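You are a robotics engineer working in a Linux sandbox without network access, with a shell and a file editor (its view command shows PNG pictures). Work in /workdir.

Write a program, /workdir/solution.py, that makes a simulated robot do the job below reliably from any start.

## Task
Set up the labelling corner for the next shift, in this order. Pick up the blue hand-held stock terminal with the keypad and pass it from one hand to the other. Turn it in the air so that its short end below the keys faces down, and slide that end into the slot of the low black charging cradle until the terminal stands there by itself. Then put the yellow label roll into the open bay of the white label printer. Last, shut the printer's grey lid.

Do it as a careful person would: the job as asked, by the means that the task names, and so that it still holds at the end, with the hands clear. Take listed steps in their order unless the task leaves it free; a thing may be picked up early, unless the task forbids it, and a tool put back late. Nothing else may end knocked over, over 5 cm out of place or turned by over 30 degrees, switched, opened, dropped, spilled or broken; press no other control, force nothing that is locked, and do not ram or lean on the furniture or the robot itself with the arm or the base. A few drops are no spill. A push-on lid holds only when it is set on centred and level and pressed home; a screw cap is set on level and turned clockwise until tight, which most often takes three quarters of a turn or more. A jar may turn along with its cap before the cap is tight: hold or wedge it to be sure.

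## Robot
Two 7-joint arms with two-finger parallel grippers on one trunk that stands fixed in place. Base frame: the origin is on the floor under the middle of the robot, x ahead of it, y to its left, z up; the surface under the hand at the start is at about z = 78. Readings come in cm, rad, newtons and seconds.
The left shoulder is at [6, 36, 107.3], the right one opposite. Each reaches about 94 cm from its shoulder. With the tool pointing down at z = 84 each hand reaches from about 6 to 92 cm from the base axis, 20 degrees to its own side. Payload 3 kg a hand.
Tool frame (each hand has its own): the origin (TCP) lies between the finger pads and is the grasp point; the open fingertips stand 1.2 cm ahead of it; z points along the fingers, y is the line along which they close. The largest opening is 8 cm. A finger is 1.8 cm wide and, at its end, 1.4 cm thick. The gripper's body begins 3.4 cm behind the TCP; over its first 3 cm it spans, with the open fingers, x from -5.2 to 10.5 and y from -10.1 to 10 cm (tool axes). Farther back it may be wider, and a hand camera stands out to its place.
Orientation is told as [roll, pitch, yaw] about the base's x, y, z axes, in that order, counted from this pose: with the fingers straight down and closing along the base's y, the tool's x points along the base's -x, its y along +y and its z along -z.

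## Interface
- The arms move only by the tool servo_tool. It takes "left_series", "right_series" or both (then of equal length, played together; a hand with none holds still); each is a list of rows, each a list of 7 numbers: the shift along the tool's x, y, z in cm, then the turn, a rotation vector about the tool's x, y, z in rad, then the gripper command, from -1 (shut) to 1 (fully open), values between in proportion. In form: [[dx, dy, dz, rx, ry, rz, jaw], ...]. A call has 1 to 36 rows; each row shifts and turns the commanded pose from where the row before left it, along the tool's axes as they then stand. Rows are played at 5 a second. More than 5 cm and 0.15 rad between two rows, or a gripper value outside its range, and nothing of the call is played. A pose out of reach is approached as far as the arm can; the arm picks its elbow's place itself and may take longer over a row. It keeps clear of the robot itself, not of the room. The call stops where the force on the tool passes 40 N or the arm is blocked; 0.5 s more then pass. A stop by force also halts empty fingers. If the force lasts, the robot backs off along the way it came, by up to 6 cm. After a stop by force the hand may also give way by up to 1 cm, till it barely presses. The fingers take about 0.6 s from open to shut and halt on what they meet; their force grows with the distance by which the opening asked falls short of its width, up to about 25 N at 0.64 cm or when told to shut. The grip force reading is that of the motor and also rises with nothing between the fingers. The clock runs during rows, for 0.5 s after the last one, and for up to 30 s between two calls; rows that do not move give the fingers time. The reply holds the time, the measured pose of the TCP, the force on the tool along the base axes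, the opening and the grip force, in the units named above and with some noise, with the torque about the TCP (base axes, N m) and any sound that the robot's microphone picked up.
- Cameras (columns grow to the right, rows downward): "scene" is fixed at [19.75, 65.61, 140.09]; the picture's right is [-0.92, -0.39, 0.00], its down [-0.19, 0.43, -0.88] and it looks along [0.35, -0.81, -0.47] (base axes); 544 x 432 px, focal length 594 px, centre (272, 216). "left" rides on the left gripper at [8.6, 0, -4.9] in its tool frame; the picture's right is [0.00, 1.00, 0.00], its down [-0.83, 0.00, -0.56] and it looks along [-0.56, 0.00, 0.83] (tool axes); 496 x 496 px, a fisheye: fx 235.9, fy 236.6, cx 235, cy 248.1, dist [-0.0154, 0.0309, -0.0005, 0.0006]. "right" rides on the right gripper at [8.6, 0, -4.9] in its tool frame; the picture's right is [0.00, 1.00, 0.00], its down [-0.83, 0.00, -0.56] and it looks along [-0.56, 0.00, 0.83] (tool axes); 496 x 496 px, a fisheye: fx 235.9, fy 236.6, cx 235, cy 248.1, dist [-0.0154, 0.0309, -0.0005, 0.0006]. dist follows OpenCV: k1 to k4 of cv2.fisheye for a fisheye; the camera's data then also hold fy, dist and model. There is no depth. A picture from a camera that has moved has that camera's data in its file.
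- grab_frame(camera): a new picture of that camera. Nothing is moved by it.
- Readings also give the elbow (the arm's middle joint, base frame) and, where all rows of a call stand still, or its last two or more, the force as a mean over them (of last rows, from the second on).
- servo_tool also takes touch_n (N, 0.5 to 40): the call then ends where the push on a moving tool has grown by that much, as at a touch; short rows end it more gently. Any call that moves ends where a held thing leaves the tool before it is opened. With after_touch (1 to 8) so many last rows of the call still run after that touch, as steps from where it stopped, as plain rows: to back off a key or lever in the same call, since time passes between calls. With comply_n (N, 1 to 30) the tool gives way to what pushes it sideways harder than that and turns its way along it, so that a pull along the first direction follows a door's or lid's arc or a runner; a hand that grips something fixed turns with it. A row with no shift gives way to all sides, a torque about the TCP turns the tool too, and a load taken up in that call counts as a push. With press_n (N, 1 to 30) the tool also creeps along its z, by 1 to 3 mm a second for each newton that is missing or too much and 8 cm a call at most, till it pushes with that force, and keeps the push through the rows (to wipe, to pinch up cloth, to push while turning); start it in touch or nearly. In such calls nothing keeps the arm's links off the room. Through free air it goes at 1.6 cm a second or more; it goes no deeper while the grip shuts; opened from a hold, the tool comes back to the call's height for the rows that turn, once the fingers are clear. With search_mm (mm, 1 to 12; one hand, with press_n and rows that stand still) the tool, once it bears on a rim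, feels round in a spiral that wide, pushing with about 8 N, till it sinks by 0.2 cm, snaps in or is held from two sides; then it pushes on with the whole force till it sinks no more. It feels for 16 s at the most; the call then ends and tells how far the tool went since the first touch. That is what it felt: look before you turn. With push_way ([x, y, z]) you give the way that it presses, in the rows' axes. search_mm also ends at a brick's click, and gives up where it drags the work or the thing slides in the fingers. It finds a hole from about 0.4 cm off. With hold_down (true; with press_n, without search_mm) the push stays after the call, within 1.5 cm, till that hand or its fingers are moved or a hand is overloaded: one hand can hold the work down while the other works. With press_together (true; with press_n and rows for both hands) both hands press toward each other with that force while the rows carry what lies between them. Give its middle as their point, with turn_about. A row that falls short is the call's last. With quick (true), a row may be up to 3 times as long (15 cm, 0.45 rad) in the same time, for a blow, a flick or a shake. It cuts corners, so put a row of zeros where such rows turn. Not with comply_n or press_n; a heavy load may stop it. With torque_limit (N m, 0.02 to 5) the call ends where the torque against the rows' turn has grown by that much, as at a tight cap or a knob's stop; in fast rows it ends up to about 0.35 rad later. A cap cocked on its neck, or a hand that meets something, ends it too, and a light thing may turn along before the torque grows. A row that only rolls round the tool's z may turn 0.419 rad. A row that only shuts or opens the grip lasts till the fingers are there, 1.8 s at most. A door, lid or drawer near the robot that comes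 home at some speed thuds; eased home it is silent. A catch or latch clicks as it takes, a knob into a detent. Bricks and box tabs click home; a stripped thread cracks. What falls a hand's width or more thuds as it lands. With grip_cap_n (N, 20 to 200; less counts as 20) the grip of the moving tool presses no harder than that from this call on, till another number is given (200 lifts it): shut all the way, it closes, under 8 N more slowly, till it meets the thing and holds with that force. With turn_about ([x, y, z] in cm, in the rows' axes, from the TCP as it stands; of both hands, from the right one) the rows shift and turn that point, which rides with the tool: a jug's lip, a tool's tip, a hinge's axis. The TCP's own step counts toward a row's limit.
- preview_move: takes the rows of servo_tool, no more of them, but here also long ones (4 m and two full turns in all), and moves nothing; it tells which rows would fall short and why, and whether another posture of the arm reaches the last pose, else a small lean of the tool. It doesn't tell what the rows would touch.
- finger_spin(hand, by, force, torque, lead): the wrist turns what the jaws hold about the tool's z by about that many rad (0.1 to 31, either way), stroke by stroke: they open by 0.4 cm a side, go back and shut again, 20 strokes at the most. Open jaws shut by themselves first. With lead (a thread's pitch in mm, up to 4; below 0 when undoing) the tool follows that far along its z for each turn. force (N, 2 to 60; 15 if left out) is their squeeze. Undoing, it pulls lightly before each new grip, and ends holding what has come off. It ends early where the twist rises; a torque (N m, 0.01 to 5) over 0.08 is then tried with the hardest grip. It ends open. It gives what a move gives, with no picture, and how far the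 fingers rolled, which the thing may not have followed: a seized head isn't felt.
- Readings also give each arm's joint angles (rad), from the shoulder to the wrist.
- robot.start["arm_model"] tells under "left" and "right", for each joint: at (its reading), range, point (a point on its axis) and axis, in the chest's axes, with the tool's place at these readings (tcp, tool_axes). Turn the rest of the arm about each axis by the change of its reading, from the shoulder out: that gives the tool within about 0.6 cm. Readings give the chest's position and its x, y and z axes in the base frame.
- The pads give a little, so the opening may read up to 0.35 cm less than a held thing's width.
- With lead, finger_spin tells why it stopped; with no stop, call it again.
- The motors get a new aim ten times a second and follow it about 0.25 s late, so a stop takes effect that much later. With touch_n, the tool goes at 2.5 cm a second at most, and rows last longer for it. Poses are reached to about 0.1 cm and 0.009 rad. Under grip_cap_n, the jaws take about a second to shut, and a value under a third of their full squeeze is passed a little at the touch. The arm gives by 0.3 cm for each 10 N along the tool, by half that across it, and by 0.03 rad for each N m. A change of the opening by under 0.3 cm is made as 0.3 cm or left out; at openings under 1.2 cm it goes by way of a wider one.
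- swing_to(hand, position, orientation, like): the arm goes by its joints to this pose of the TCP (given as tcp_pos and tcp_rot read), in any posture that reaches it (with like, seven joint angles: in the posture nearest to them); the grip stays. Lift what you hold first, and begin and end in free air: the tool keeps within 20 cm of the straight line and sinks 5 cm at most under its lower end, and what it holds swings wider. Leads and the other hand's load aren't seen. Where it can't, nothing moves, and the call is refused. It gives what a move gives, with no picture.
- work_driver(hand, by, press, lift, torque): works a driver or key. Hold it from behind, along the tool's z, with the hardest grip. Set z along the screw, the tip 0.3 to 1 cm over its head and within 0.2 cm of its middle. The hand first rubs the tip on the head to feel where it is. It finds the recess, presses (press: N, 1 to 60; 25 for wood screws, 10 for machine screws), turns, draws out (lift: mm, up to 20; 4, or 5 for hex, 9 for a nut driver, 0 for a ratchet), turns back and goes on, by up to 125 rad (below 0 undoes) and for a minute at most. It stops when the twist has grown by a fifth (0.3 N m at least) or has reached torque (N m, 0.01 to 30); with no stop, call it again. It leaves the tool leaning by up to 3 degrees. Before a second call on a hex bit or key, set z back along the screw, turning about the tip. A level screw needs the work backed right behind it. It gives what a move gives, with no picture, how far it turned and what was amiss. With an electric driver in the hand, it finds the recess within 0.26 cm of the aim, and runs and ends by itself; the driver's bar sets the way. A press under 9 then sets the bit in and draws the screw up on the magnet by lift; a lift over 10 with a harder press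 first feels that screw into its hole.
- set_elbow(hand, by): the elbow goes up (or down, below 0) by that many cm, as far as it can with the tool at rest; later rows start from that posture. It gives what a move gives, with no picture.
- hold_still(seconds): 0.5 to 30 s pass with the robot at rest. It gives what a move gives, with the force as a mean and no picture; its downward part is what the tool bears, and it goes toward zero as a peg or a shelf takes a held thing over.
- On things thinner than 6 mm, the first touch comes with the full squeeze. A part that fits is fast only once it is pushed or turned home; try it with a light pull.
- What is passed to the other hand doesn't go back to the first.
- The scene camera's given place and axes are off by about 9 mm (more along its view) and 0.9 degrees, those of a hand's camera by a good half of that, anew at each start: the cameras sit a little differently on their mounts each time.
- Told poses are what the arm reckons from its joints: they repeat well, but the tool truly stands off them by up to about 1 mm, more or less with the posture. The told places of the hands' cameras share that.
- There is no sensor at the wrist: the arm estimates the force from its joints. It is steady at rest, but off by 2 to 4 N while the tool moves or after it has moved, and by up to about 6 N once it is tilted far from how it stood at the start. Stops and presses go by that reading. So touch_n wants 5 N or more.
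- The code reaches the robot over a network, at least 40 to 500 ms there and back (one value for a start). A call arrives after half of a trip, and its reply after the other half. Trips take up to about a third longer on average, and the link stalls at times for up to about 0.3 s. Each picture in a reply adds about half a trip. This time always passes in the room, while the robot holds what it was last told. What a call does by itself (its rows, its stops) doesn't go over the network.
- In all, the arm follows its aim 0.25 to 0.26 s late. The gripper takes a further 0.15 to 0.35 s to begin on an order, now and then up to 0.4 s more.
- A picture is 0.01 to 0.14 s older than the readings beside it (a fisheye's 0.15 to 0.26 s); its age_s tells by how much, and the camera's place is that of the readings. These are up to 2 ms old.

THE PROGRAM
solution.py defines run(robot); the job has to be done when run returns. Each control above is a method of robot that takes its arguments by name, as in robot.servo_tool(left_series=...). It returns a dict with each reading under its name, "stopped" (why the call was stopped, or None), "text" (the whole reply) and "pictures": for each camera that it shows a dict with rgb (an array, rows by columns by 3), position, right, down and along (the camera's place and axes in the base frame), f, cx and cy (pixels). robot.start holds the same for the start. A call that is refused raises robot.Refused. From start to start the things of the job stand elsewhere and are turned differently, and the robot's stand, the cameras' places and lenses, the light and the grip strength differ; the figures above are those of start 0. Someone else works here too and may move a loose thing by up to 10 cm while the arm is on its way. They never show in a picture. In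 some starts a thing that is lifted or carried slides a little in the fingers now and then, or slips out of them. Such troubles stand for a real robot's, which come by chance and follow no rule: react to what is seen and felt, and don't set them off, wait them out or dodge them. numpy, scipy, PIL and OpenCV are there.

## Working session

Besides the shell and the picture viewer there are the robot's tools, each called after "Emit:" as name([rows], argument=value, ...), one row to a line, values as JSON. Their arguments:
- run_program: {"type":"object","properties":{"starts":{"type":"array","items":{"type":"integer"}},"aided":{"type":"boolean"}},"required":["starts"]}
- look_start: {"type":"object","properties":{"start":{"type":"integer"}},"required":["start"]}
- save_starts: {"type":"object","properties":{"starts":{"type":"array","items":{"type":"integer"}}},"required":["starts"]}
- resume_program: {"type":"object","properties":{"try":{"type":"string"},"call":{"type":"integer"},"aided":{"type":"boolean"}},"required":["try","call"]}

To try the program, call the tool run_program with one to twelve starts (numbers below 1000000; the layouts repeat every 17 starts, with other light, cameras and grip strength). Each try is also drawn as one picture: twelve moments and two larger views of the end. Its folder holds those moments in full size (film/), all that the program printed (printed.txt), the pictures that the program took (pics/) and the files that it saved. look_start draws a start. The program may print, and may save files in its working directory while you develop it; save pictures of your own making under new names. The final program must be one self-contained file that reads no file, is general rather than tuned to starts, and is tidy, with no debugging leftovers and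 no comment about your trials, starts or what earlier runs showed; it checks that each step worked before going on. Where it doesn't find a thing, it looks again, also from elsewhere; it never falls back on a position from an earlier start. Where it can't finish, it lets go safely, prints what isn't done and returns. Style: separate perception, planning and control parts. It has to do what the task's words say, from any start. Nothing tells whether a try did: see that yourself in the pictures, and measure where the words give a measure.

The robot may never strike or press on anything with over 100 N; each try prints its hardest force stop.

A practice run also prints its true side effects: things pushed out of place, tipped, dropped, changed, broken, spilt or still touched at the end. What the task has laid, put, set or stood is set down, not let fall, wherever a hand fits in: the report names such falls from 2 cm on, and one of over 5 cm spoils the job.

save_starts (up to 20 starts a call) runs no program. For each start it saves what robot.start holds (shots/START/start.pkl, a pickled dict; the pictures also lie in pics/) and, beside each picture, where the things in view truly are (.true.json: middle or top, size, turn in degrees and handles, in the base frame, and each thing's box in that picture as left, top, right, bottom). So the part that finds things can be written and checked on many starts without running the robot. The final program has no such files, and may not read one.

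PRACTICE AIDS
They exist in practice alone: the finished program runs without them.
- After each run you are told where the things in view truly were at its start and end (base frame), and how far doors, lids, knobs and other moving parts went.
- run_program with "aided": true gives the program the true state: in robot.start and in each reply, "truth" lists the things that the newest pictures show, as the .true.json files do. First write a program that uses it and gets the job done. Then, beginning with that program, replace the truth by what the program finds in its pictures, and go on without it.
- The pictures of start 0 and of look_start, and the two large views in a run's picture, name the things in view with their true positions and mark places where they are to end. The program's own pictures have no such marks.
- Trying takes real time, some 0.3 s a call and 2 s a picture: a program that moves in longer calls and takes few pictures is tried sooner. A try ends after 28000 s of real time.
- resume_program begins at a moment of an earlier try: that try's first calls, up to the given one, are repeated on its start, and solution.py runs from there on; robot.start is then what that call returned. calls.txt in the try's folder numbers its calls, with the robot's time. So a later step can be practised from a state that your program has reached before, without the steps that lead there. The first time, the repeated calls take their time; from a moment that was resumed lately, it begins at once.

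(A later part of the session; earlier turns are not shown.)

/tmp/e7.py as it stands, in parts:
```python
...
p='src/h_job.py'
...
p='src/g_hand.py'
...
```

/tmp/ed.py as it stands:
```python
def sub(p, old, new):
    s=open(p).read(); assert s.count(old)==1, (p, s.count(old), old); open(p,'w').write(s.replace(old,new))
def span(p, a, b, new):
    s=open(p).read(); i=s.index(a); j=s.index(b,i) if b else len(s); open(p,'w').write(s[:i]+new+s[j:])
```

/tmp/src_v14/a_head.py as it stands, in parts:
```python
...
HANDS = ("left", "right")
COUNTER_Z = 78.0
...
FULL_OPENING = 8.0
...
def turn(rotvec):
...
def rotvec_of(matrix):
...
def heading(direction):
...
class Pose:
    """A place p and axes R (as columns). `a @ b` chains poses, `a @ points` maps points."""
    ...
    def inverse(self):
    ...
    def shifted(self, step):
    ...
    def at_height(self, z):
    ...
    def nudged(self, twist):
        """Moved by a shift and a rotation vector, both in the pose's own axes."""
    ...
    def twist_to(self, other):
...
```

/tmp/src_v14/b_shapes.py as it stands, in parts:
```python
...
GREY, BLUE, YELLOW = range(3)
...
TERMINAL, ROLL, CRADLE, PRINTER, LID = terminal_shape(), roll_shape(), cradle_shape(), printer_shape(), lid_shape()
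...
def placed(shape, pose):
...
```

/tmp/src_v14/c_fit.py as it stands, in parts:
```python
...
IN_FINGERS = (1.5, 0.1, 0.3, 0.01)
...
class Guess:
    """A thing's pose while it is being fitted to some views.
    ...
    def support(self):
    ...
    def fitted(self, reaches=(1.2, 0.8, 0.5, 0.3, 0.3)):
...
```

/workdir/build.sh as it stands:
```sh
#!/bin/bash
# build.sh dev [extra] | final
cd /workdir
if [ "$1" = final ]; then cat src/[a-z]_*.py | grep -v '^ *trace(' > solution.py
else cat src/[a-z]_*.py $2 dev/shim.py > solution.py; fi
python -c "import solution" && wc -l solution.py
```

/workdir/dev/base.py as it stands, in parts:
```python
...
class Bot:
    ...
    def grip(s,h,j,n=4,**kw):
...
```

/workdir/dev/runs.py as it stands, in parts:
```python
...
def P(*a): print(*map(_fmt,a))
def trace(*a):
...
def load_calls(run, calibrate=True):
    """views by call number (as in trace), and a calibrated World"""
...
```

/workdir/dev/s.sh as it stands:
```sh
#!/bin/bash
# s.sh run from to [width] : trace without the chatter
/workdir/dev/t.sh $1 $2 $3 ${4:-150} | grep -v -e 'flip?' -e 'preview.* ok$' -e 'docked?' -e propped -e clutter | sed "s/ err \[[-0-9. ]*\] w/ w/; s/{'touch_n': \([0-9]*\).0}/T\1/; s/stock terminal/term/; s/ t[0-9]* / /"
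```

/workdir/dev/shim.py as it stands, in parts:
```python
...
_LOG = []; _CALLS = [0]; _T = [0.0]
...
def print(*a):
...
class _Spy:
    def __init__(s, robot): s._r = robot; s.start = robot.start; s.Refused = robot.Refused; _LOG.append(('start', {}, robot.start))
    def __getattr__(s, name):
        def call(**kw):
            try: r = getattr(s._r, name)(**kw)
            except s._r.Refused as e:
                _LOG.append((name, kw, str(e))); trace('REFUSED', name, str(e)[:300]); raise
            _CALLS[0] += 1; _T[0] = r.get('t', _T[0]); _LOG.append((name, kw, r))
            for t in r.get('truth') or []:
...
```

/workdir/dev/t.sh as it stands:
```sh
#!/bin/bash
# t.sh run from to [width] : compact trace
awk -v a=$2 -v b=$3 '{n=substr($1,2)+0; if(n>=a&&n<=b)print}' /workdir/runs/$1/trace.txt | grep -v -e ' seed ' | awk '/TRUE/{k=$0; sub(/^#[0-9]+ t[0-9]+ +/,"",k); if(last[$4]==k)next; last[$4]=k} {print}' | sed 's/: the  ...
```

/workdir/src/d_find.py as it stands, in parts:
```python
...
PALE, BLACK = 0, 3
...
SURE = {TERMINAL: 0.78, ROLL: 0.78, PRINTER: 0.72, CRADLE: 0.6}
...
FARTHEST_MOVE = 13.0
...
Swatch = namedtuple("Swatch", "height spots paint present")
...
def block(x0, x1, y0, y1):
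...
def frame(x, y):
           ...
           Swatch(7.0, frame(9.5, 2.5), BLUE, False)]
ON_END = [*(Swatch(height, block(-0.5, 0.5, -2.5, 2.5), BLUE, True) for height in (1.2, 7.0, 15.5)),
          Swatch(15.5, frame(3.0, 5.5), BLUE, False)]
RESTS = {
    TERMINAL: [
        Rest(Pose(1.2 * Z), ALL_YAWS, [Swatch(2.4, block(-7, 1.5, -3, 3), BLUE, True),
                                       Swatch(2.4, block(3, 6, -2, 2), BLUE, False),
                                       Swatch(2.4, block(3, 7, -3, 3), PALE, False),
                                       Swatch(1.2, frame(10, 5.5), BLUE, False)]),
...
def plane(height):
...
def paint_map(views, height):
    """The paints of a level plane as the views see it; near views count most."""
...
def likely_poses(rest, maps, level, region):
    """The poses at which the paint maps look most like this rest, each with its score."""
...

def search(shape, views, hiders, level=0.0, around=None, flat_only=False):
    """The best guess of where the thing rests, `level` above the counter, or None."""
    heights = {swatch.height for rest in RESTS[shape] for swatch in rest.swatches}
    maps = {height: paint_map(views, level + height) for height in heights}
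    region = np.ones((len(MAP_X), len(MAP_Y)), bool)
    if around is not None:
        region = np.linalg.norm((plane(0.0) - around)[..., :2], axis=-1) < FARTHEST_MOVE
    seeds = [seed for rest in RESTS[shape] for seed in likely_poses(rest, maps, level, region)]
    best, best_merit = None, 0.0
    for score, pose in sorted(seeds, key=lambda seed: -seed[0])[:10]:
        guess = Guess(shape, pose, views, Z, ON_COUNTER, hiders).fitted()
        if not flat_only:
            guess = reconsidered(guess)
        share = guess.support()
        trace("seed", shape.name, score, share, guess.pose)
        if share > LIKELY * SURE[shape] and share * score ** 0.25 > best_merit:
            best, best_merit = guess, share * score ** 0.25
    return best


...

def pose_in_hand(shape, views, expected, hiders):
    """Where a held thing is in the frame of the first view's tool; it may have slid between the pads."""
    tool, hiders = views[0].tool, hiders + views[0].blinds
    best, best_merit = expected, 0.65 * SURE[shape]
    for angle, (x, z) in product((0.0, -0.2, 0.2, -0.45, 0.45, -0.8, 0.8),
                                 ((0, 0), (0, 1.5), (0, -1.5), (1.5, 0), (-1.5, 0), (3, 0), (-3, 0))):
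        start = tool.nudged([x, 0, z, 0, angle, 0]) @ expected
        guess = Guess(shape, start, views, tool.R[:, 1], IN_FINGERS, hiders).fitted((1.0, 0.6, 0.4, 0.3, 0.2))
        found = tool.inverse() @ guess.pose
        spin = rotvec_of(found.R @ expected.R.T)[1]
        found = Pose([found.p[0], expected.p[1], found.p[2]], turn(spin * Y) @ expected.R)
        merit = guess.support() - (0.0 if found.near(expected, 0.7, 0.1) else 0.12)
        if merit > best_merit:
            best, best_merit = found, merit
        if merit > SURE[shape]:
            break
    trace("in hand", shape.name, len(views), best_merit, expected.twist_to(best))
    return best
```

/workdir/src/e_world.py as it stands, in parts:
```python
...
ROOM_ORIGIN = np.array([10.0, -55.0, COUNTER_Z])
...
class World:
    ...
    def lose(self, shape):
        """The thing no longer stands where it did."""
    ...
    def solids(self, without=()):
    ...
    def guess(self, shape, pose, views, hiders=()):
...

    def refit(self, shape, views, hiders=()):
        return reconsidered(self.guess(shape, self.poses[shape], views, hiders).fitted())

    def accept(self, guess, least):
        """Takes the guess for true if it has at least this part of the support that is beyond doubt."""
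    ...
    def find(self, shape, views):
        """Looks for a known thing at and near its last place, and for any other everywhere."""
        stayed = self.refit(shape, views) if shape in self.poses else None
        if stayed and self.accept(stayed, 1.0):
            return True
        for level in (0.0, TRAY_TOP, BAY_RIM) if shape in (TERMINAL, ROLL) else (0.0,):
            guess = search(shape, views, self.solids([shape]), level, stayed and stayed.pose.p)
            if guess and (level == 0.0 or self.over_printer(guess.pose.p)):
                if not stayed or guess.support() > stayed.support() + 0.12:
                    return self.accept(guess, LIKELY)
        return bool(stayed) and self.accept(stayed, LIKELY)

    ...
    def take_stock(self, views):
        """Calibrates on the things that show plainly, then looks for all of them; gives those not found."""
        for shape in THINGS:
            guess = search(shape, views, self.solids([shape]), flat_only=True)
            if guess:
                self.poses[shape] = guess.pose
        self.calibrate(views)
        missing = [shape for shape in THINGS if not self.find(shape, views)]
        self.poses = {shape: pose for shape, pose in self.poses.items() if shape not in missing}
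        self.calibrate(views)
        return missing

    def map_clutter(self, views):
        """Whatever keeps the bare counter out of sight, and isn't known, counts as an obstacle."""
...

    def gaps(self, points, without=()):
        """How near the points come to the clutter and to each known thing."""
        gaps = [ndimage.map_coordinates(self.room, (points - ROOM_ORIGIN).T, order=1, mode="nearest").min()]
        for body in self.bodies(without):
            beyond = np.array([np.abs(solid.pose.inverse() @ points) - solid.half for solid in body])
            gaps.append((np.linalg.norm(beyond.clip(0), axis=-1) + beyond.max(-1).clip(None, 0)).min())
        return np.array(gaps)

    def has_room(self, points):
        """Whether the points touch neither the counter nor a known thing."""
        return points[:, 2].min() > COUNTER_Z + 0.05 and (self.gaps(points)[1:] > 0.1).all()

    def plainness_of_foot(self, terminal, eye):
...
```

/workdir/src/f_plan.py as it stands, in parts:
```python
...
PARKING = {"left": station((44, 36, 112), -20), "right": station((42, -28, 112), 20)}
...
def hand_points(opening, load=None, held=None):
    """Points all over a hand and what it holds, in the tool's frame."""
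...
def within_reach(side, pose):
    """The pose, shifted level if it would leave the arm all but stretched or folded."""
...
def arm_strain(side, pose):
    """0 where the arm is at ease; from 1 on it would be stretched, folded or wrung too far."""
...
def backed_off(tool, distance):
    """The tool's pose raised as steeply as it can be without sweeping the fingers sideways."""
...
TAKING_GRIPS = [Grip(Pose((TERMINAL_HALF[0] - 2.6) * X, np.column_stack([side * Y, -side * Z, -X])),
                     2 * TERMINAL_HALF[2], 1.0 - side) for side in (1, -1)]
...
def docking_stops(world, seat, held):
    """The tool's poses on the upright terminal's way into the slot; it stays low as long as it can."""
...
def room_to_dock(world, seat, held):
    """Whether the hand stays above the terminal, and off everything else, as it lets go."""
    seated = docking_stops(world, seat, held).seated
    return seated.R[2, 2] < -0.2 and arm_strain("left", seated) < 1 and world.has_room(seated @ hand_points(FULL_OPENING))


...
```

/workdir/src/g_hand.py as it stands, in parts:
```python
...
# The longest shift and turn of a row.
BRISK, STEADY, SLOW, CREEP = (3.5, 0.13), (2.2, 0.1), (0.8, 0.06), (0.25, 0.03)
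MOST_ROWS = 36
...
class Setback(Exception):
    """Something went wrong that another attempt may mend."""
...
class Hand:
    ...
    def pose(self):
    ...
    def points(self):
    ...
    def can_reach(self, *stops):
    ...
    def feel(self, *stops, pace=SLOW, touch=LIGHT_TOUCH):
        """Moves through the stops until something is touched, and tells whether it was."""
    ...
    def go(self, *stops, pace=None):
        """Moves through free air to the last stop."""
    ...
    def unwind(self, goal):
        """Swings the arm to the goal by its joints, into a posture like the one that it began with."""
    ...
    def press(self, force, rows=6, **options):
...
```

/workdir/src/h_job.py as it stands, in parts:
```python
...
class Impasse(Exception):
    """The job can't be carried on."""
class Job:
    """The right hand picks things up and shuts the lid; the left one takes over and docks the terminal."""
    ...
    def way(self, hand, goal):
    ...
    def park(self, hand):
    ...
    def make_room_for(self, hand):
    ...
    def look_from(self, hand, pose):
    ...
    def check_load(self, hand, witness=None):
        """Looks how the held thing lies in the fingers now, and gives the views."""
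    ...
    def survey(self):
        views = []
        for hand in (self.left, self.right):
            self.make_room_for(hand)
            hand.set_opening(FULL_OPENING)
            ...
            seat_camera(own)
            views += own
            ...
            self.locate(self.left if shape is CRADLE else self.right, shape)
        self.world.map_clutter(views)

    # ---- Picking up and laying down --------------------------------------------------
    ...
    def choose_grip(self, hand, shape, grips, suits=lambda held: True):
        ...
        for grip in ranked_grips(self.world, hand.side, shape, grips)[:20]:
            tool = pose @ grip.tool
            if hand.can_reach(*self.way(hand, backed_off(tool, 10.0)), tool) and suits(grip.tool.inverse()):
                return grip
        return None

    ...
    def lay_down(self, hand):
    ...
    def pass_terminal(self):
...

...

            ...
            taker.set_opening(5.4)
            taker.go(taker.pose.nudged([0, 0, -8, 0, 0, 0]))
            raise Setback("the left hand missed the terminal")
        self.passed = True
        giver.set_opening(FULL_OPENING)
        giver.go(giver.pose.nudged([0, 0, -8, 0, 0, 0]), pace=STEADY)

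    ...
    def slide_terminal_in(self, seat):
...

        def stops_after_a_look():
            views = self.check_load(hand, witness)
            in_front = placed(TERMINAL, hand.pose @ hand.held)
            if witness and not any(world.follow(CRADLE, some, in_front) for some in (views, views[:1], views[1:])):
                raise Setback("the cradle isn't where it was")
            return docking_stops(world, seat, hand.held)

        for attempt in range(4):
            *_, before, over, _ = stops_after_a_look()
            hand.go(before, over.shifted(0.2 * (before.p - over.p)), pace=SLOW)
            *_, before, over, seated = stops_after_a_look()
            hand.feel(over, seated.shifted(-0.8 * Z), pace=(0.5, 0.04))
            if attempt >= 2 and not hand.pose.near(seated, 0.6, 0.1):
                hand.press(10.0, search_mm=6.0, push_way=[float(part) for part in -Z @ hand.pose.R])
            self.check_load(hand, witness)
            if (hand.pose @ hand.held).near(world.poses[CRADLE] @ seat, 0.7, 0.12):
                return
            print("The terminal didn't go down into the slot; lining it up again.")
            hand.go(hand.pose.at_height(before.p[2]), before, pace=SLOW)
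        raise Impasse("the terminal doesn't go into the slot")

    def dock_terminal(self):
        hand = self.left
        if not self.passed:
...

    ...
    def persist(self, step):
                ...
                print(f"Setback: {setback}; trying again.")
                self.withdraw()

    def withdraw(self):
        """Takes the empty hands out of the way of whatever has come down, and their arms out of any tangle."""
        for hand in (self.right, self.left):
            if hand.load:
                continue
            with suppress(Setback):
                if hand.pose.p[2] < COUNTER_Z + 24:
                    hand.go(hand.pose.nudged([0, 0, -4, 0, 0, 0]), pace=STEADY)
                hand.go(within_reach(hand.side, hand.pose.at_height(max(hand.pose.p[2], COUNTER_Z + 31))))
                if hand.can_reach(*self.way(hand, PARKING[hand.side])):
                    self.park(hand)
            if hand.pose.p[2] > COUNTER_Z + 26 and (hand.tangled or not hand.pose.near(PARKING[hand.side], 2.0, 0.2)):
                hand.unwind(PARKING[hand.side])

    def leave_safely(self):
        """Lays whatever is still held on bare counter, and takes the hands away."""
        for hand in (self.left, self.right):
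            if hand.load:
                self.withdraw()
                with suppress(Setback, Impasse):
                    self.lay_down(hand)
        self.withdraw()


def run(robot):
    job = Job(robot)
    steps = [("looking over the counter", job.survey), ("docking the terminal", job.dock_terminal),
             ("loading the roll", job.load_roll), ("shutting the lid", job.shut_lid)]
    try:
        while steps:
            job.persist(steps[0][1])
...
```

View /tmp/o.png

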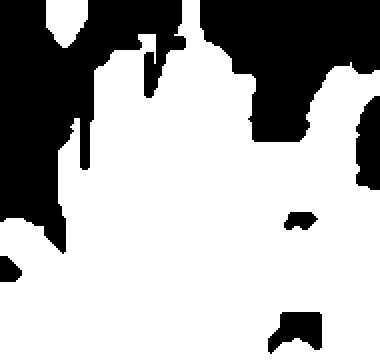

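```bash
cd /workdir; cat > /tmp/e3.py <<'E'
exec(open('/tmp/ed.py').read())
sub('src/d_find.py','''ON_END = [*(Swatch(height, block(-0.5, 0.5, -2.5, 2.5), BLUE, True) for height in (1.2, 7.0, 15.5)),
          Swatch(15.5, frame(3.0, 5.5), BLUE, False)]
''','''ON_END = [Swatch(15.5, block(-0.5, 0.5, -3, 3), BLUE, True), Swatch(15.5, frame(3.0, 5.5), BLUE, False),
          Swatch(7.0, block(-1, 1, -3, 3), PALE, False), Swatch(1.2, block(-1, 1, -3, 3), PALE, False)]
''')
span('src/d_find.py','def search(','    best, best_merit = None, 0.0','''def search(shape, views, hiders, region, level=0.0, flat_only=False):
    """The best guess of where in the region the thing rests, `level` above the counter, or None."""
    heights = {swatch.height for rest in RESTS[shape] for swatch in rest.swatches}
    maps = {height: paint_map(views, level + height) for height in heights}
    seeds = [seed for rest in RESTS[shape] for seed in likely_poses(rest, maps, level, region)]
''')
sub('src/d_find.py','''    for score, pose in sorted(seeds, key=lambda seed: -seed[0])[:10]:
''','''    for score, pose in sorted(seeds, key=lambda seed: -seed[0]):
        if score ** 0.25 < best_merit:
            break
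''')
sub('src/e_world.py','''    def refit(self''','''    def region(self, guess=None):
        """The cells of the map that are free of clutter, and not too far from an earlier guess."""
        cells = plane(1.0)
        near = np.linalg.norm((cells - guess.pose.p)[..., :2], axis=-1) < FARTHEST_MOVE if guess else True
        return near & (self.room_at(cells) > -2.0)

    def refit(self''')
sub('src/e_world.py','search(shape, views, self.solids([shape]), level, stayed and stayed.pose.p)','search(shape, views, self.solids([shape]), self.region(stayed), level)')
sub('src/e_world.py','search(shape, views, self.solids([shape]), flat_only=True)','search(shape, views, self.solids([shape]), self.region(), flat_only=True)')
sub('src/e_world.py','''    def gaps(self, points, without=()):
        """How near the points come to the clutter and to each known thing."""
        gaps = [ndimage.map_coordinates(self.room, (points - ROOM_ORIGIN).T, order=1, mode="nearest").min()]
''','''    def room_at(self, points):
        return ndimage.map_coordinates(self.room, np.moveaxis(points - ROOM_ORIGIN, -1, 0), order=1, mode="nearest")

    def gaps(self, points, without=()):
        """How near the points come to the clutter and to each known thing."""
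        gaps = [self.room_at(points).min()]
''')
E
python /tmp/e3.py; cat > /tmp/a.py <<'E'
exec(open('/workdir/dev/runs.py').read())
import time
t=time.time(); V,w=load_calls('015_start25'); print(time.time()-t)
w.map_clutter(list(V.values())[:7])
w.lose(TERMINAL)
for vs in ((104,107),(107,110),(97,),(100,),(113,)):
    t=time.time()
    ok=w.find(TERMINAL,[V[n] for n in vs]); p=w.poses.pop(TERMINAL,None)
    P(vs,ok,time.time()-t,p and (p.p,p.R[2,0],np.degrees(heading(p.R[:,2]))))
# out-of-plane tilt in the hand
for run in ('015_start32','015_start31','015_start30','015_start29','014_start23','014_start20'):
    import re
    V,w=load_calls(run)
    tr=open(f'/workdir/runs/{run}/trace.txt').read()
    s=run
    for n in [int(m) for m in re.findall(r'#(\d+) t\d+ in hand terminal 2',tr)][:3]:
        if n-2 not in V: continue
        vs=[V[n-2],V[n]]; tool=vs[0].tool
        if abs(tool.R[2,2])<0.95: continue
        exp=TAKING_GRIPS[0].tool.inverse()
        held=pose_in_hand(TERMINAL,vs,exp,w.solids([TERMINAL]))
        g=Guess(TERMINAL,tool@held,vs,tool.R[:,1],IN_FINGERS,w.solids([TERMINAL])+vs[0].blinds).fitted((1.0,0.6,0.4,0.3,0.2))
        tw=(tool@held).twist_to(g.pose)
        s+=f"\n   {n} sup {g.support():.2f} out {tw[2]:.2f} tilt {np.degrees(tw[3:5])} foot x {(g.pose@(-7.75*X))[0]-((tool@held)@(-7.75*X))[0]:.2f} true {vs[1].truth.get('stock terminal',{}).get('tilt')}"
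    print(s)
E
python /tmp/a.py
```

```text
8.964272737503052
(104 107) True 1.65 ([67.45  8.14 85.76] 1.00 178.37)
(107 110) True 1.96 ([67.41  8.11 85.75] 1.00 177.89)
(97) True 1.57 ([67.35  8.17 85.75] 1.00 179.04)
(100) True 1.50 ([67.35  8.12 85.75] 1.00 177.87)
(113) True 2.81 ([67.45  8.24 85.75] 1.00 179.57)
015_start32
   93 sup 0.98 out 0.28 tilt [0.52 2.33] foot x -0.60 true 3
   98 sup 0.95 out 0.25 tilt [0.34 1.92] foot x -0.51 true 3
   103 sup 0.98 out 0.25 tilt [0.44 2.04] foot x -0.53 true 3
015_start31
   65 sup 0.95 out -0.03 tilt [-0.14 -0.5 ] foot x 0.10 true 1
   70 sup 0.97 out -0.03 tilt [-0.04 -0.44] foot x 0.09 true 0
   75 sup 0.99 out -0.02 tilt [ 0.03 -0.22] foot x 0.05 true 0
015_start30
   65 sup 0.97 out -0.10 tilt [-0.16 -0.37] foot x 0.15 true 1
   70 sup 0.95 out -0.09 tilt [-0.16 -0.28] foot x 0.13 true 0
   75 sup 0.99 out -0.07 tilt [-0.16 -0.11] foot x 0.09 true 0
015_start29
   65 sup 0.96 out -0.05 tilt [-0.15 -0.12] foot x 0.07 true 0
   70 sup 0.97 out -0.05 tilt [-0.18 -0.13] foot x 0.06 true 0
   75 sup 0.99 out -0.05 tilt [-0.13 -0.06] foot x 0.05 true 0
014_start23
   66 sup 0.89 out -0.08 tilt [-0.05 -0.09] foot x 0.09 true 0
014_start20
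   65 sup 0.97 out -0.05 tilt [-0.14  0.05] foot x 0.04 true 0
   70 sup 0.97 out -0.05 tilt [-0.09  0.06] foot x 0.04 true 0
   75 sup 0.99 out -0.04 tilt [0.   0.19] foot x 0.02 true 0
```

```bash
cd /workdir; cat > /tmp/e4.py <<'E'
exec(open('/tmp/ed.py').read())
span('src/d_find.py','def pose_in_hand(','    trace("in hand"','''def pose_in_hand(shape, views, expected, hiders):
    """Where a held thing is in the frame of the first view's tool.

    It may have slid between the pads, and one that they only just hold may also hang askew.
    """
    tool, hiders = views[0].tool, hiders + views[0].blinds
    best, best_merit = expected, 0.65 * SURE[shape]
    for angle, z, x in product((0.0, -0.2, 0.2, -0.45, 0.45, -0.8, 0.8), (0, 1.5, 3, -1.5), (0, 1.5, -1.5, 3, -3)):
        start = tool.nudged([x, 0, z, 0, angle, 0]) @ expected
        guess = Guess(shape, start, views, tool.R[:, 1], IN_FINGERS, hiders).fitted((1.0, 0.6, 0.4, 0.3, 0.2))
        found, support = tool.inverse() @ guess.pose, guess.support()
        spin = rotvec_of(found.R @ expected.R.T)[1]
        flush = Pose([found.p[0], expected.p[1], found.p[2]], turn(spin * Y) @ expected.R)
        if len(views) == 1 or support < 0.9 or found.near(flush, 0.2, 0.02):
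            found = flush
        merit = support - (0.0 if found.near(expected, 0.7, 0.1) else 0.12)
        if merit > best_merit:
            best, best_merit = found, merit
        if merit > SURE[shape]:
            break
''')
span('src/h_job.py','''        def stops_after_a_look():''','''    def dock_terminal(self):''','''        def stops_after_a_look():
            views = self.check_load(hand, witness)
            in_front = placed(TERMINAL, hand.pose @ hand.held)
            if witness and not any(world.accept(world.refit(CRADLE, some, in_front), 1.0)
                                   for some in (views, views[:1], views[1:])):
                raise Setback("the cradle isn't where it was")
            return docking_stops(world, seat, hand.held)

        for attempt in range(4):
            *_, before, over, _ = stops_after_a_look()
            hand.feel(before, over.shifted(0.2 * (before.p - over.p)))
            *_, before, over, seated = stops_after_a_look()
            hand.feel(hand.pose.at_height(max(hand.pose.p[2], over.p[2])), over, seated.shifted(-0.8 * Z), pace=GENTLE)
            if attempt > 0 and not hand.pose.near(seated, 0.6, 0.1):
                hand.press(10.0, search_mm=6.0, push_way=[float(part) for part in -Z @ hand.pose.R])
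            self.check_load(hand, witness)
            if (hand.pose @ hand.held).near(world.poses[CRADLE] @ seat, 0.7, 0.12):
                return
            print("The terminal didn't go down into the slot; lining it up again.")
            hand.go(hand.pose.at_height(before.p[2]), before, pace=SLOW)
        raise Impasse("the terminal doesn't go into the slot")

''')
sub('src/g_hand.py','''BRISK, STEADY, SLOW, CREEP = (3.5, 0.13), (2.2, 0.1), (0.8, 0.06), (0.25, 0.03)''','''BRISK, STEADY, SLOW, GENTLE, CREEP = (3.5, 0.13), (2.2, 0.1), (0.8, 0.06), (0.5, 0.04), (0.25, 0.03)''')
sub('src/h_job.py','''            taker.go(taker.pose.nudged([0, 0, -8, 0, 0, 0]))
            raise Setback("the left hand missed the terminal")
''','''            taker.go(taker.pose.nudged([0, 0, -8, 0, 0, 0]))
            self.make_room_for(giver)
            self.lay_down(giver)
            raise Setback("the left hand missed the terminal")
''')
span('src/h_job.py','''    def withdraw(self):''','''def run(robot):''','''    def withdraw(self):
        """Takes the empty hands out of the way of whatever has come down."""
        for hand in (self.right, self.left):
            if hand.load:
                continue
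            with suppress(Setback):
                if hand.pose.p[2] < COUNTER_Z + 24:
                    hand.go(hand.pose.nudged([0, 0, -4, 0, 0, 0]), pace=STEADY)
                hand.go(within_reach(hand.side, hand.pose.at_height(max(hand.pose.p[2], COUNTER_Z + 31))))
                if hand.can_reach(*self.way(hand, PARKING[hand.side])):
                    self.park(hand)

    def untangle(self):
        for hand in (self.right, self.left):
            free = not hand.load and hand.pose.p[2] > COUNTER_Z + 26
            if free and (hand.tangled or not hand.pose.near(PARKING[hand.side], 2.0, 0.2)):
                with suppress(Setback):
                    hand.unwind(PARKING[hand.side])

    def leave_safely(self):
        """Lays whatever is still held on bare counter, and takes the hands away."""
        for hand in (self.left, self.right):
            if hand.load:
                self.withdraw()
                with suppress(Setback, Impasse):
                    self.lay_down(hand)
        self.withdraw()


''')
sub('src/h_job.py','''                self.withdraw()

    def withdraw''','''                self.withdraw()
                self.untangle()

    def withdraw''')
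E
python /tmp/e4.py; grep -n "\.follow(" src/*.py; ./build.sh dev; sed -i 's/follow cradle/accept? cradle/' /dev/null; cat runs/015_start25/calls.txt | sed -n 84,90p; cat runs/015_start32/calls.txt | sed -n 86,90p
```

```text
1849 solution.py
84 128.9 s servo_tool
85 130.0 s hold_still
86 130.2 s grab_frame
87 133.0 s servo_tool
88 133.3 s preview_move
89 138.0 s swing_to
90 139.8 s servo_tool
86 139.3 s grab_frame
87 142.1 s servo_tool
88 142.4 s preview_move
89 145.5 s servo_tool
90 146.7 s hold_stillsed: couldn't edit /dev/null: not a regular file
```

```bash
cd /workdir; ls dev; cat > dev/x_passed.py <<'E'

_init = Job.__init__
def _init2(self, robot):
    _init(self, robot); self.passed = True
    self.docked_once = False
Job.__init__ = _init2
_survey = Job.survey
def _survey2(self):
    _survey(self); self.world.lose(TERMINAL)
Job.survey = _survey2
E
./build.sh dev dev/x_passed.py
```

```text
base.py
data.py
e1.py
e2.py
e3.py
e4.py
mont.py
runs.py
s.sh
shim.py
show.py
t.sh
tr.py
vis.py
x1.py
1859 solution.py
```

Emit:
resume_program(try="015_start25", call=93, aided=true)

```text
start 25: the program crashed; ended at 144 s after 0 calls; force stops 0; side effects: none; picture: runs/016_start25/film.png
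truly, at the start (base frame, cm): stock terminal middle [44.7, -2.0, 79.2], turned -90.0 degrees; charging cradle well top [75.0, 10.0, 79.8], turned -90.0 degrees; label roll middle [24.5, -24.2, 81.1], turned 129.0 degrees; printer roll bay top [69.8, -6.0, 79.4], turned -90.0 degrees; printer lid middle [76.3, -6.0, 92.9], turned to 100.0 degrees (shut 0.0, open 100.0); printer power key middle [60.2, -2.0, 87.0], slid to -0.0 (shut 0.0, open 0.2); rubber stamp middle [45.0, -35.0, 81.9], turned -90.0 degrees; charging cradle middle [75.0, 10.0, 81.8], turned -90.0 degrees; print key middle [60.2, -10.0, 87.0], slid to -0.0 (shut 0.0, open 0.2); label printer middle [64.5, -6.0, 82.9], turned -90.0 degrees; price checker middle [71.0, -30.0, 88.0], turned -90.0 degrees; dome cap middle [57.0, -54.3, 86.1], turned 88.0 degrees; terminal one key middle [45.6, -0.2, 80.4], slid to -0.0 (shut 0.0, open 0.2); kids wash bottle middle [60.2, -58.9, 90.8], turned -87.0 degrees; terminal four key middle [44.1, -0.2, 80.4], slid to -0.0 (shut 0.0, open 0.2); terminal two key middle [45.6, -2.0, 80.4], slid to -0.0 (shut 0.0, open 0.2)
truly, at the end (base frame, cm): stock terminal middle [67.5, 8.2, 85.7], turned -91.0 degrees; charging cradle well top [75.0, 10.0, 79.8], turned -90.0 degrees; label roll middle [24.5, -24.2, 81.1], turned 129.0 degrees; printer roll bay top [69.8, -6.0, 79.4], turned -90.0 degrees; printer lid middle [76.3, -6.0, 92.9], turned to 100.0 degrees (shut 0.0, open 100.0); rubber stamp middle [45.0, -35.0, 81.9], turned -90.0 degrees; print key middle [60.2, -10.0, 87.0], slid to -0.0 (shut 0.0, open 0.2); price checker middle [71.0, -30.0, 88.0], turned -90.0 degrees; dome cap middle [57.0, -54.3, 86.1], turned 88.0 degrees; price checker power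 key middle [67.2, -27.2, 81.2], slid to -0.0 (shut 0.0, open 0.2); price checker clear key middle [67.2, -32.8, 81.2], slid to -0.0 (shut 0.0, open 0.2); printer power key middle [60.2, -2.0, 87.0], slid to -0.0 (shut 0.0, open 0.2); kids wash bottle middle [60.2, -58.9, 90.8], turned -87.0 degrees; terminal one key middle [66.3, 10.0, 86.6], slid to -0.0 (shut 0.0, open 0.2); terminal four key middle [66.3, 10.0, 85.1], slid to -0.0 (shut 0.0, open 0.2); label printer middle [64.5, -6.0, 82.9], turned -90.0 degrees
truly, parts that move: printer lid turns from 0 (shut) to 100 (open) degrees: 100 at the start, 100 to 100 on the way, 100 at the end; printer power key slides from 0 (shut) to 2 (open) mm: -0 at the start, -0 to -0 on the way, -0 at the end; print key slides from 0 (shut) to 2 (open) mm: -0 at the start, -0 to -0 on the way, -0 at the end; terminal one key slides from 0 (shut) to 2 (open) mm: -0 at the start, -0 to -0 on the way, -0 at the end; terminal four key slides from 0 (shut) to 2 (open) mm: -0 at the start, -0 to -0 on the way, -0 at the end; terminal two key slides from 0 (shut) to 2 (open) mm: -0 at the start, -0 to -0 on the way, -0 at the end; price checker power key slides from 0 (shut) to 2 (open) mm: -0 at the start, -0 to -0 on the way, -0 at the end; terminal nine key slides from 0 (shut) to 2 (open) mm: -0 at the start, -0 to -0 on the way, -0 at the end
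Traceback (most recent call last):
  File "solution.py", line 1857, in run
    try: _run(_Spy(robot))
         ~~~~^^^^^^^^^^^^^
  File "solution.py", line 1799, in run
    job = Job(robot)
  File "solution.py", line 1813, in _init2
    _init(self, robot); self.passed = True
    ~~~~~^^^^^^^^^^^^^
  File "solution.py", line 1396, in __init__
    self.left, self.right = (Hand(robot, side, self.world.last_places) for side in HANDS)
    ^^^^^^^^^^^^^^^^^^^^^
  File "solution.py", line 1396, in <genexpr>
    self.left, self.right = (Hand(robot, side, self.world.last_places) for side in HANDS)
                             ~~~~^^^^^^^^^^^^^^^^^^^^^^^^^^^^^^^^^^^^^
  File "solution.py", line 1260, in __init__
    self.mount = Mount(robot.start["pictures"][side], self.pose)
                       ~~~~~~~~~~~~~~~~~~~~~~~^^^^^^
KeyError: 'left'
```

```bash
cd /workdir; cat > /tmp/e5.py <<'E'
exec(open('/tmp/ed.py').read())
sub('dev/shim.py','''    def __init__(s, robot): s._r = robot; s.start = robot.start; s.Refused = robot.Refused; _LOG.append(('start', {}, robot.start))
''','''    def __init__(s, robot):
        s._r = robot; s.start = robot.start; s.Refused = robot.Refused
        if 'left' not in (s.start.get('pictures') or {}) or 'right' not in s.start['pictures']:
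            s.start = robot.hold_still(seconds=0.5)
            s.start['pictures'] = {c: robot.grab_frame(camera=c)['pictures'][c] for c in HANDS}
        _LOG.append(('start', {}, s.start))
''')
E
python /tmp/e5.py; ./build.sh dev dev/x_passed.py
```

```text
1864 solution.py
```

Emit:
resume_program(try="015_start25", call=93, aided=true)

```text
start 25: the program ran to its end; ended at 337 s after 142 calls; force stops 0; side effects: none; picture: runs/017_start25/film.png
truly, at the start (base frame, cm): stock terminal middle [44.7, -2.0, 79.2], turned -90.0 degrees; charging cradle well top [75.0, 10.0, 79.8], turned -90.0 degrees; label roll middle [24.5, -24.2, 81.1], turned 129.0 degrees; printer roll bay top [69.8, -6.0, 79.4], turned -90.0 degrees; printer lid middle [76.3, -6.0, 92.9], turned to 100.0 degrees (shut 0.0, open 100.0); printer power key middle [60.2, -2.0, 87.0], slid to -0.0 (shut 0.0, open 0.2); rubber stamp middle [45.0, -35.0, 81.9], turned -90.0 degrees; charging cradle middle [75.0, 10.0, 81.8], turned -90.0 degrees; print key middle [60.2, -10.0, 87.0], slid to -0.0 (shut 0.0, open 0.2); label printer middle [64.5, -6.0, 82.9], turned -90.0 degrees; price checker middle [71.0, -30.0, 88.0], turned -90.0 degrees; dome cap middle [57.0, -54.3, 86.1], turned 88.0 degrees; terminal one key middle [45.6, -0.2, 80.4], slid to -0.0 (shut 0.0, open 0.2); kids wash bottle middle [60.2, -58.9, 90.8], turned -87.0 degrees; terminal four key middle [44.1, -0.2, 80.4], slid to -0.0 (shut 0.0, open 0.2); terminal two key middle [45.6, -2.0, 80.4], slid to -0.0 (shut 0.0, open 0.2)
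truly, at the end (base frame, cm): stock terminal middle [74.8, 9.8, 87.6], turned -89.0 degrees; charging cradle well top [75.0, 10.0, 79.8], turned -90.0 degrees; printer lid middle [69.7, -6.0, 87.4], turned to -0.0 degrees (shut 0.0, open 100.0); rubber stamp middle [45.0, -35.0, 81.9], turned -90.0 degrees; print key middle [60.2, -10.0, 87.0], slid to -0.0 (shut 0.0, open 0.2); price checker middle [71.0, -30.0, 88.0], turned -90.0 degrees; dome cap middle [57.0, -54.3, 86.1], turned 88.0 degrees; price checker power key middle [67.2, -27.2, 81.2], slid to -0.0 (shut 0.0, open 0.2); price checker clear key middle [67.2, -32.8, 81.2], slid to -0.0 (shut 0.0, open 0.2); printer power key middle [60.2, -2.0, 87.0], slid to -0.0 (shut 0.0, open 0.2); kids wash bottle middle [60.2, -58.9, 90.8], turned -87.0 degrees; label printer middle [64.5, -6.0, 82.9], turned -90.0 degrees; kids wash bottle middle [64.5, -54.5, 86.1], turned 88.0 degrees
truly, parts that move: printer lid turns from 0 (shut) to 100 (open) degrees: 100 at the start, -0 to 100 on the way, -0 at the end; printer power key slides from 0 (shut) to 2 (open) mm: -0 at the start, -0 to -0 on the way, -0 at the end; print key slides from 0 (shut) to 2 (open) mm: -0 at the start, -0 to -0 on the way, -0 at the end; terminal one key slides from 0 (shut) to 2 (open) mm: -0 at the start, -0 to -0 on the way, -0 at the end; terminal four key slides from 0 (shut) to 2 (open) mm: -0 at the start, -0 to -0 on the way, -0 at the end; terminal two key slides from 0 (shut) to 2 (open) mm: -0 at the start, -0 to -0 on the way, -0 at the end; price checker power key slides from 0 (shut) to 2 (open) mm: -0 at the start, -0 to -0 on the way, -0 at the end; price checker clear key slides from 0 (shut) to 2 (open) mm: -0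 at the start, -0 to -0 on the way, -0 at the end
Done: the terminal stands in its cradle, the roll is in the printer and the lid is shut.
```

```bash
cd /workdir; dev/s.sh 017_start25 38 92 150 | grep -v "TRUE label" | grep -v "play right"; grep "TRUE label" runs/017_start25/trace.txt | tail -1
```

```text
#38 TRUE term [67.5, 8.2, 85.7] -91.00 0
#40 play left 3 <68.00 12.12 103.00|0 6.0 -10.0> w 8.02 F [-0.1 -0.2 -0.8] 
#42 accept? terminal 2 0.87 <67.39 8.16 85.76|4.6 -90.0 -6.1>
#64 play left 13 <66.39 8.18 101.76|0.0 -70.0 -1.4> w 8.02 F [ 2.4 0.5 -1.7] 
#66 accept? terminal 1 1.00 <67.40 8.15 85.74|170.2 -90.0 -170.6>
#67 play left 10 <66.40 8.16 95.24|0.0 -70.0 -0.5> T8 w 8.02 F [ 1.8 1.1 -0.1] 
#69 accept? terminal 1 0.99 <67.46 8.15 85.72|33.8 -90.0 -35.1>
#70 play left 6 <66.46 8.17 91.72|0.0 -70.0 -1.3> T8 w 8.02 F [ 0.7 1.1 -1.9] 
#71 play left 4 <66.50 8.20 91.73|0.8 -69.7 -1.9> w 7.41 F [ 0.9 1. -1.9] 
#72 TRUE term [67.5, 8.2, 85.8] -91.00 0
#72 play left 4 <66.48 8.18 91.73|0.8 -69.7 -1.9> w 6.99 F [ 1. 1.1 -1.9] 
#73 TRUE term [67.5, 8.2, 85.7] -91.00 0
#74 TRUE term [67.5, 8.2, 85.8] -91.00 0
#74 in hand terminal 1 0.98 [-0.06 0. -0.01 0. -0.01 0. ]
#75 TRUE term [67.5, 8.1, 90.3] -91.00 0
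#75 play left 3 <66.48 8.19 96.23|0.8 -69.7 -1.9> w 6.99 F [ 0.5 0.5 -5.1] 
#77 TRUE term [52.7, 9.5, 88.8] -89.00 1
#77 play left 7 <51.85 9.49 95.41|0 -69.5 1.1> w 6.99 F [ 1.1 -0.4 -4.5] 
#78 TRUE term [52.8, 9.5, 88.8] -89.00 1
#79 in hand terminal 1 1.00 [-0.61 0. 0.08 0. 0.02 0. ]
#80 TRUE term [70.3, 9.9, 93.3] -89.00 0
#80 play left 9 <69.32 9.82 99.91|0 -70.4 1.1> w 6.99 F [ 0.6 0.6 -5.8] 
#81 TRUE term [70.3, 9.8, 93.3] -89.00 0
#82 in hand terminal 1 0.99 [0. 0. 0. 0. 0. 0.]
#83 TRUE term [73.9, 9.9, 92.3] -89.00 0
#83 play left 6 <72.92 9.89 98.95|0 -70.5 1.1> T8 w 6.99 F [ 0.7 -0.3 -4.1] 
#85 in hand terminal 1 0.99 [-0. 0. -0. 0. -0. 0.]
#86 TRUE term [74.9, 9.8, 87.6] -89.00 0
#86 play left 13 <73.83 9.91 93.41|0 -70.4 1.1> T8 w 6.99 F [ 2.1 0.7 -2.4] stopped in row 13 (left hand)
#88 in hand terminal 1 0.99 [0.01 0. 0.01 0. 0. 0. ]
#89 TRUE term [74.8, 9.8, 87.6] -89.00 0
#89 play left 4 <73.81 9.83 94.12|0 -70.6 1.2> w 7.98 F [ 1.3 1. -2.2] 
#90 play left 8 <68.17 9.72 96.16|-1.0 -70.2 2.2> w 7.98 F [ 1.5 0.7 -2.6] 
#91 play left 2 <68.16 9.78 100.15|-0.9 -70.3 2.2> w 7.98 F [-0.4 0.4 -2.2] 
#92 play left 9 <58.80 9.62 105.99|0 -17.0 1.1> w 7.98 F [ 0.8 -1. -1.2] 
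#139 t336    TRUE label roll [70.0, -5.8, 82.5] 106.00 0
```

```bash
cd /workdir; dev/t.sh 017_start25 43 63 260 | grep preview
```

```text
#43 t211 preview left <66.39 8.18 91.26|0.0 -70.0 -1.4> ok
#44 t211 preview left <66.39 8.18 90.36|0.0 -70.0 -1.4> ok
#45 t211 preview left <66.69 8.18 91.26|0.0 -70.0 -1.4> ok
#46 t211 preview left <66.39 8.18 90.36|0.0 -60.0 -1.4> ok
#47 t211 preview left <66.39 8.18 91.26|0.0 -60.0 -1.4> ok
#48 t211 preview left <66.69 8.18 90.36|0.0 -70.0 -1.4> ok
#49 t211 preview left <66.69 8.18 90.36|0.0 -60.0 -1.4> ok
#50 t211 preview left <66.69 8.18 91.26|0.0 -60.0 -1.4> ok
#51 t211 preview left <66.89 8.17 91.26|0.0 -70.0 -1.4> ok
#52 t211 preview left <66.89 8.17 90.36|0.0 -60.0 -1.4> ok
#53 t211 preview left <66.89 8.17 91.26|0.0 -60.0 -1.4> ok
#54 t211 preview left <66.89 8.17 90.36|0.0 -70.0 -1.4> ok
#55 t211 preview left <66.39 8.18 90.36|0.0 -52.0 -1.4> ok
#56 t211 preview left <66.39 8.18 91.26|0.0 -52.0 -1.4> ok
#57 t211 preview left <66.69 8.18 90.36|0.0 -52.0 -1.4> ok
#58 t211 preview left <66.69 8.18 91.26|0.0 -52.0 -1.4> ok
#59 t211 preview left <66.89 8.17 90.36|0.0 -52.0 -1.4> ok
#60 t211 preview left <66.89 8.17 91.26|0.0 -52.0 -1.4> ok
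#61 t211 preview left <66.39 8.18 91.26|0.0 -35.0 -1.4> ok
#62 t211 preview left <66.69 8.18 91.26|0.0 -35.0 -1.4> ok
#63 t211 preview left <66.39 8.18 91.76|0.0 -70.0 -1.4> ok
```

```bash
cd /workdir; cat > /tmp/e6.py <<'E'
exec(open('/tmp/ed.py').read())
sub('src/e_world.py','''    def has_room(self, points):
        """Whether the points touch neither the counter nor a known thing."""
        return points[:, 2].min() > COUNTER_Z + 0.05 and (self.gaps(points)[1:] > 0.1).all()
''','''    def has_room(self, points, without=()):
        """Whether the points touch neither the counter nor a known thing."""
        return points[:, 2].min() > COUNTER_Z + 0.05 and (self.gaps(points, without)[1:] > 0.1).all()
''')
sub('src/f_plan.py','''    return seated.R[2, 2] < -0.2 and arm_strain("left", seated) < 1 and world.has_room(seated @ hand_points(FULL_OPENING))
''','''    at_ease = seated.R[2, 2] < -0.2 and arm_strain("left", seated) < 1
    return at_ease and world.has_room(seated @ hand_points(FULL_OPENING), [TERMINAL])
''')
sub('src/h_job.py','''        self.world.map_clutter(views)
''','''        self.world.map_clutter(views + [self.look_from(self.left, PARKING["left"])])
''')
sub('src/h_job.py','''            tool = pose @ grip.tool
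            if hand.can_reach(*self.way(hand, backed_off(tool, 10.0)), tool) and suits(grip.tool.inverse()):
''','''            tool = pose @ grip.tool
            if hand.can_reach(*self.way(hand, backed_off(tool, 10.0)), tool) and suits(grip.tool.inverse()):
''')
E
python /tmp/e6.py; ./build.sh dev
```

```text
1855 solution.py
```

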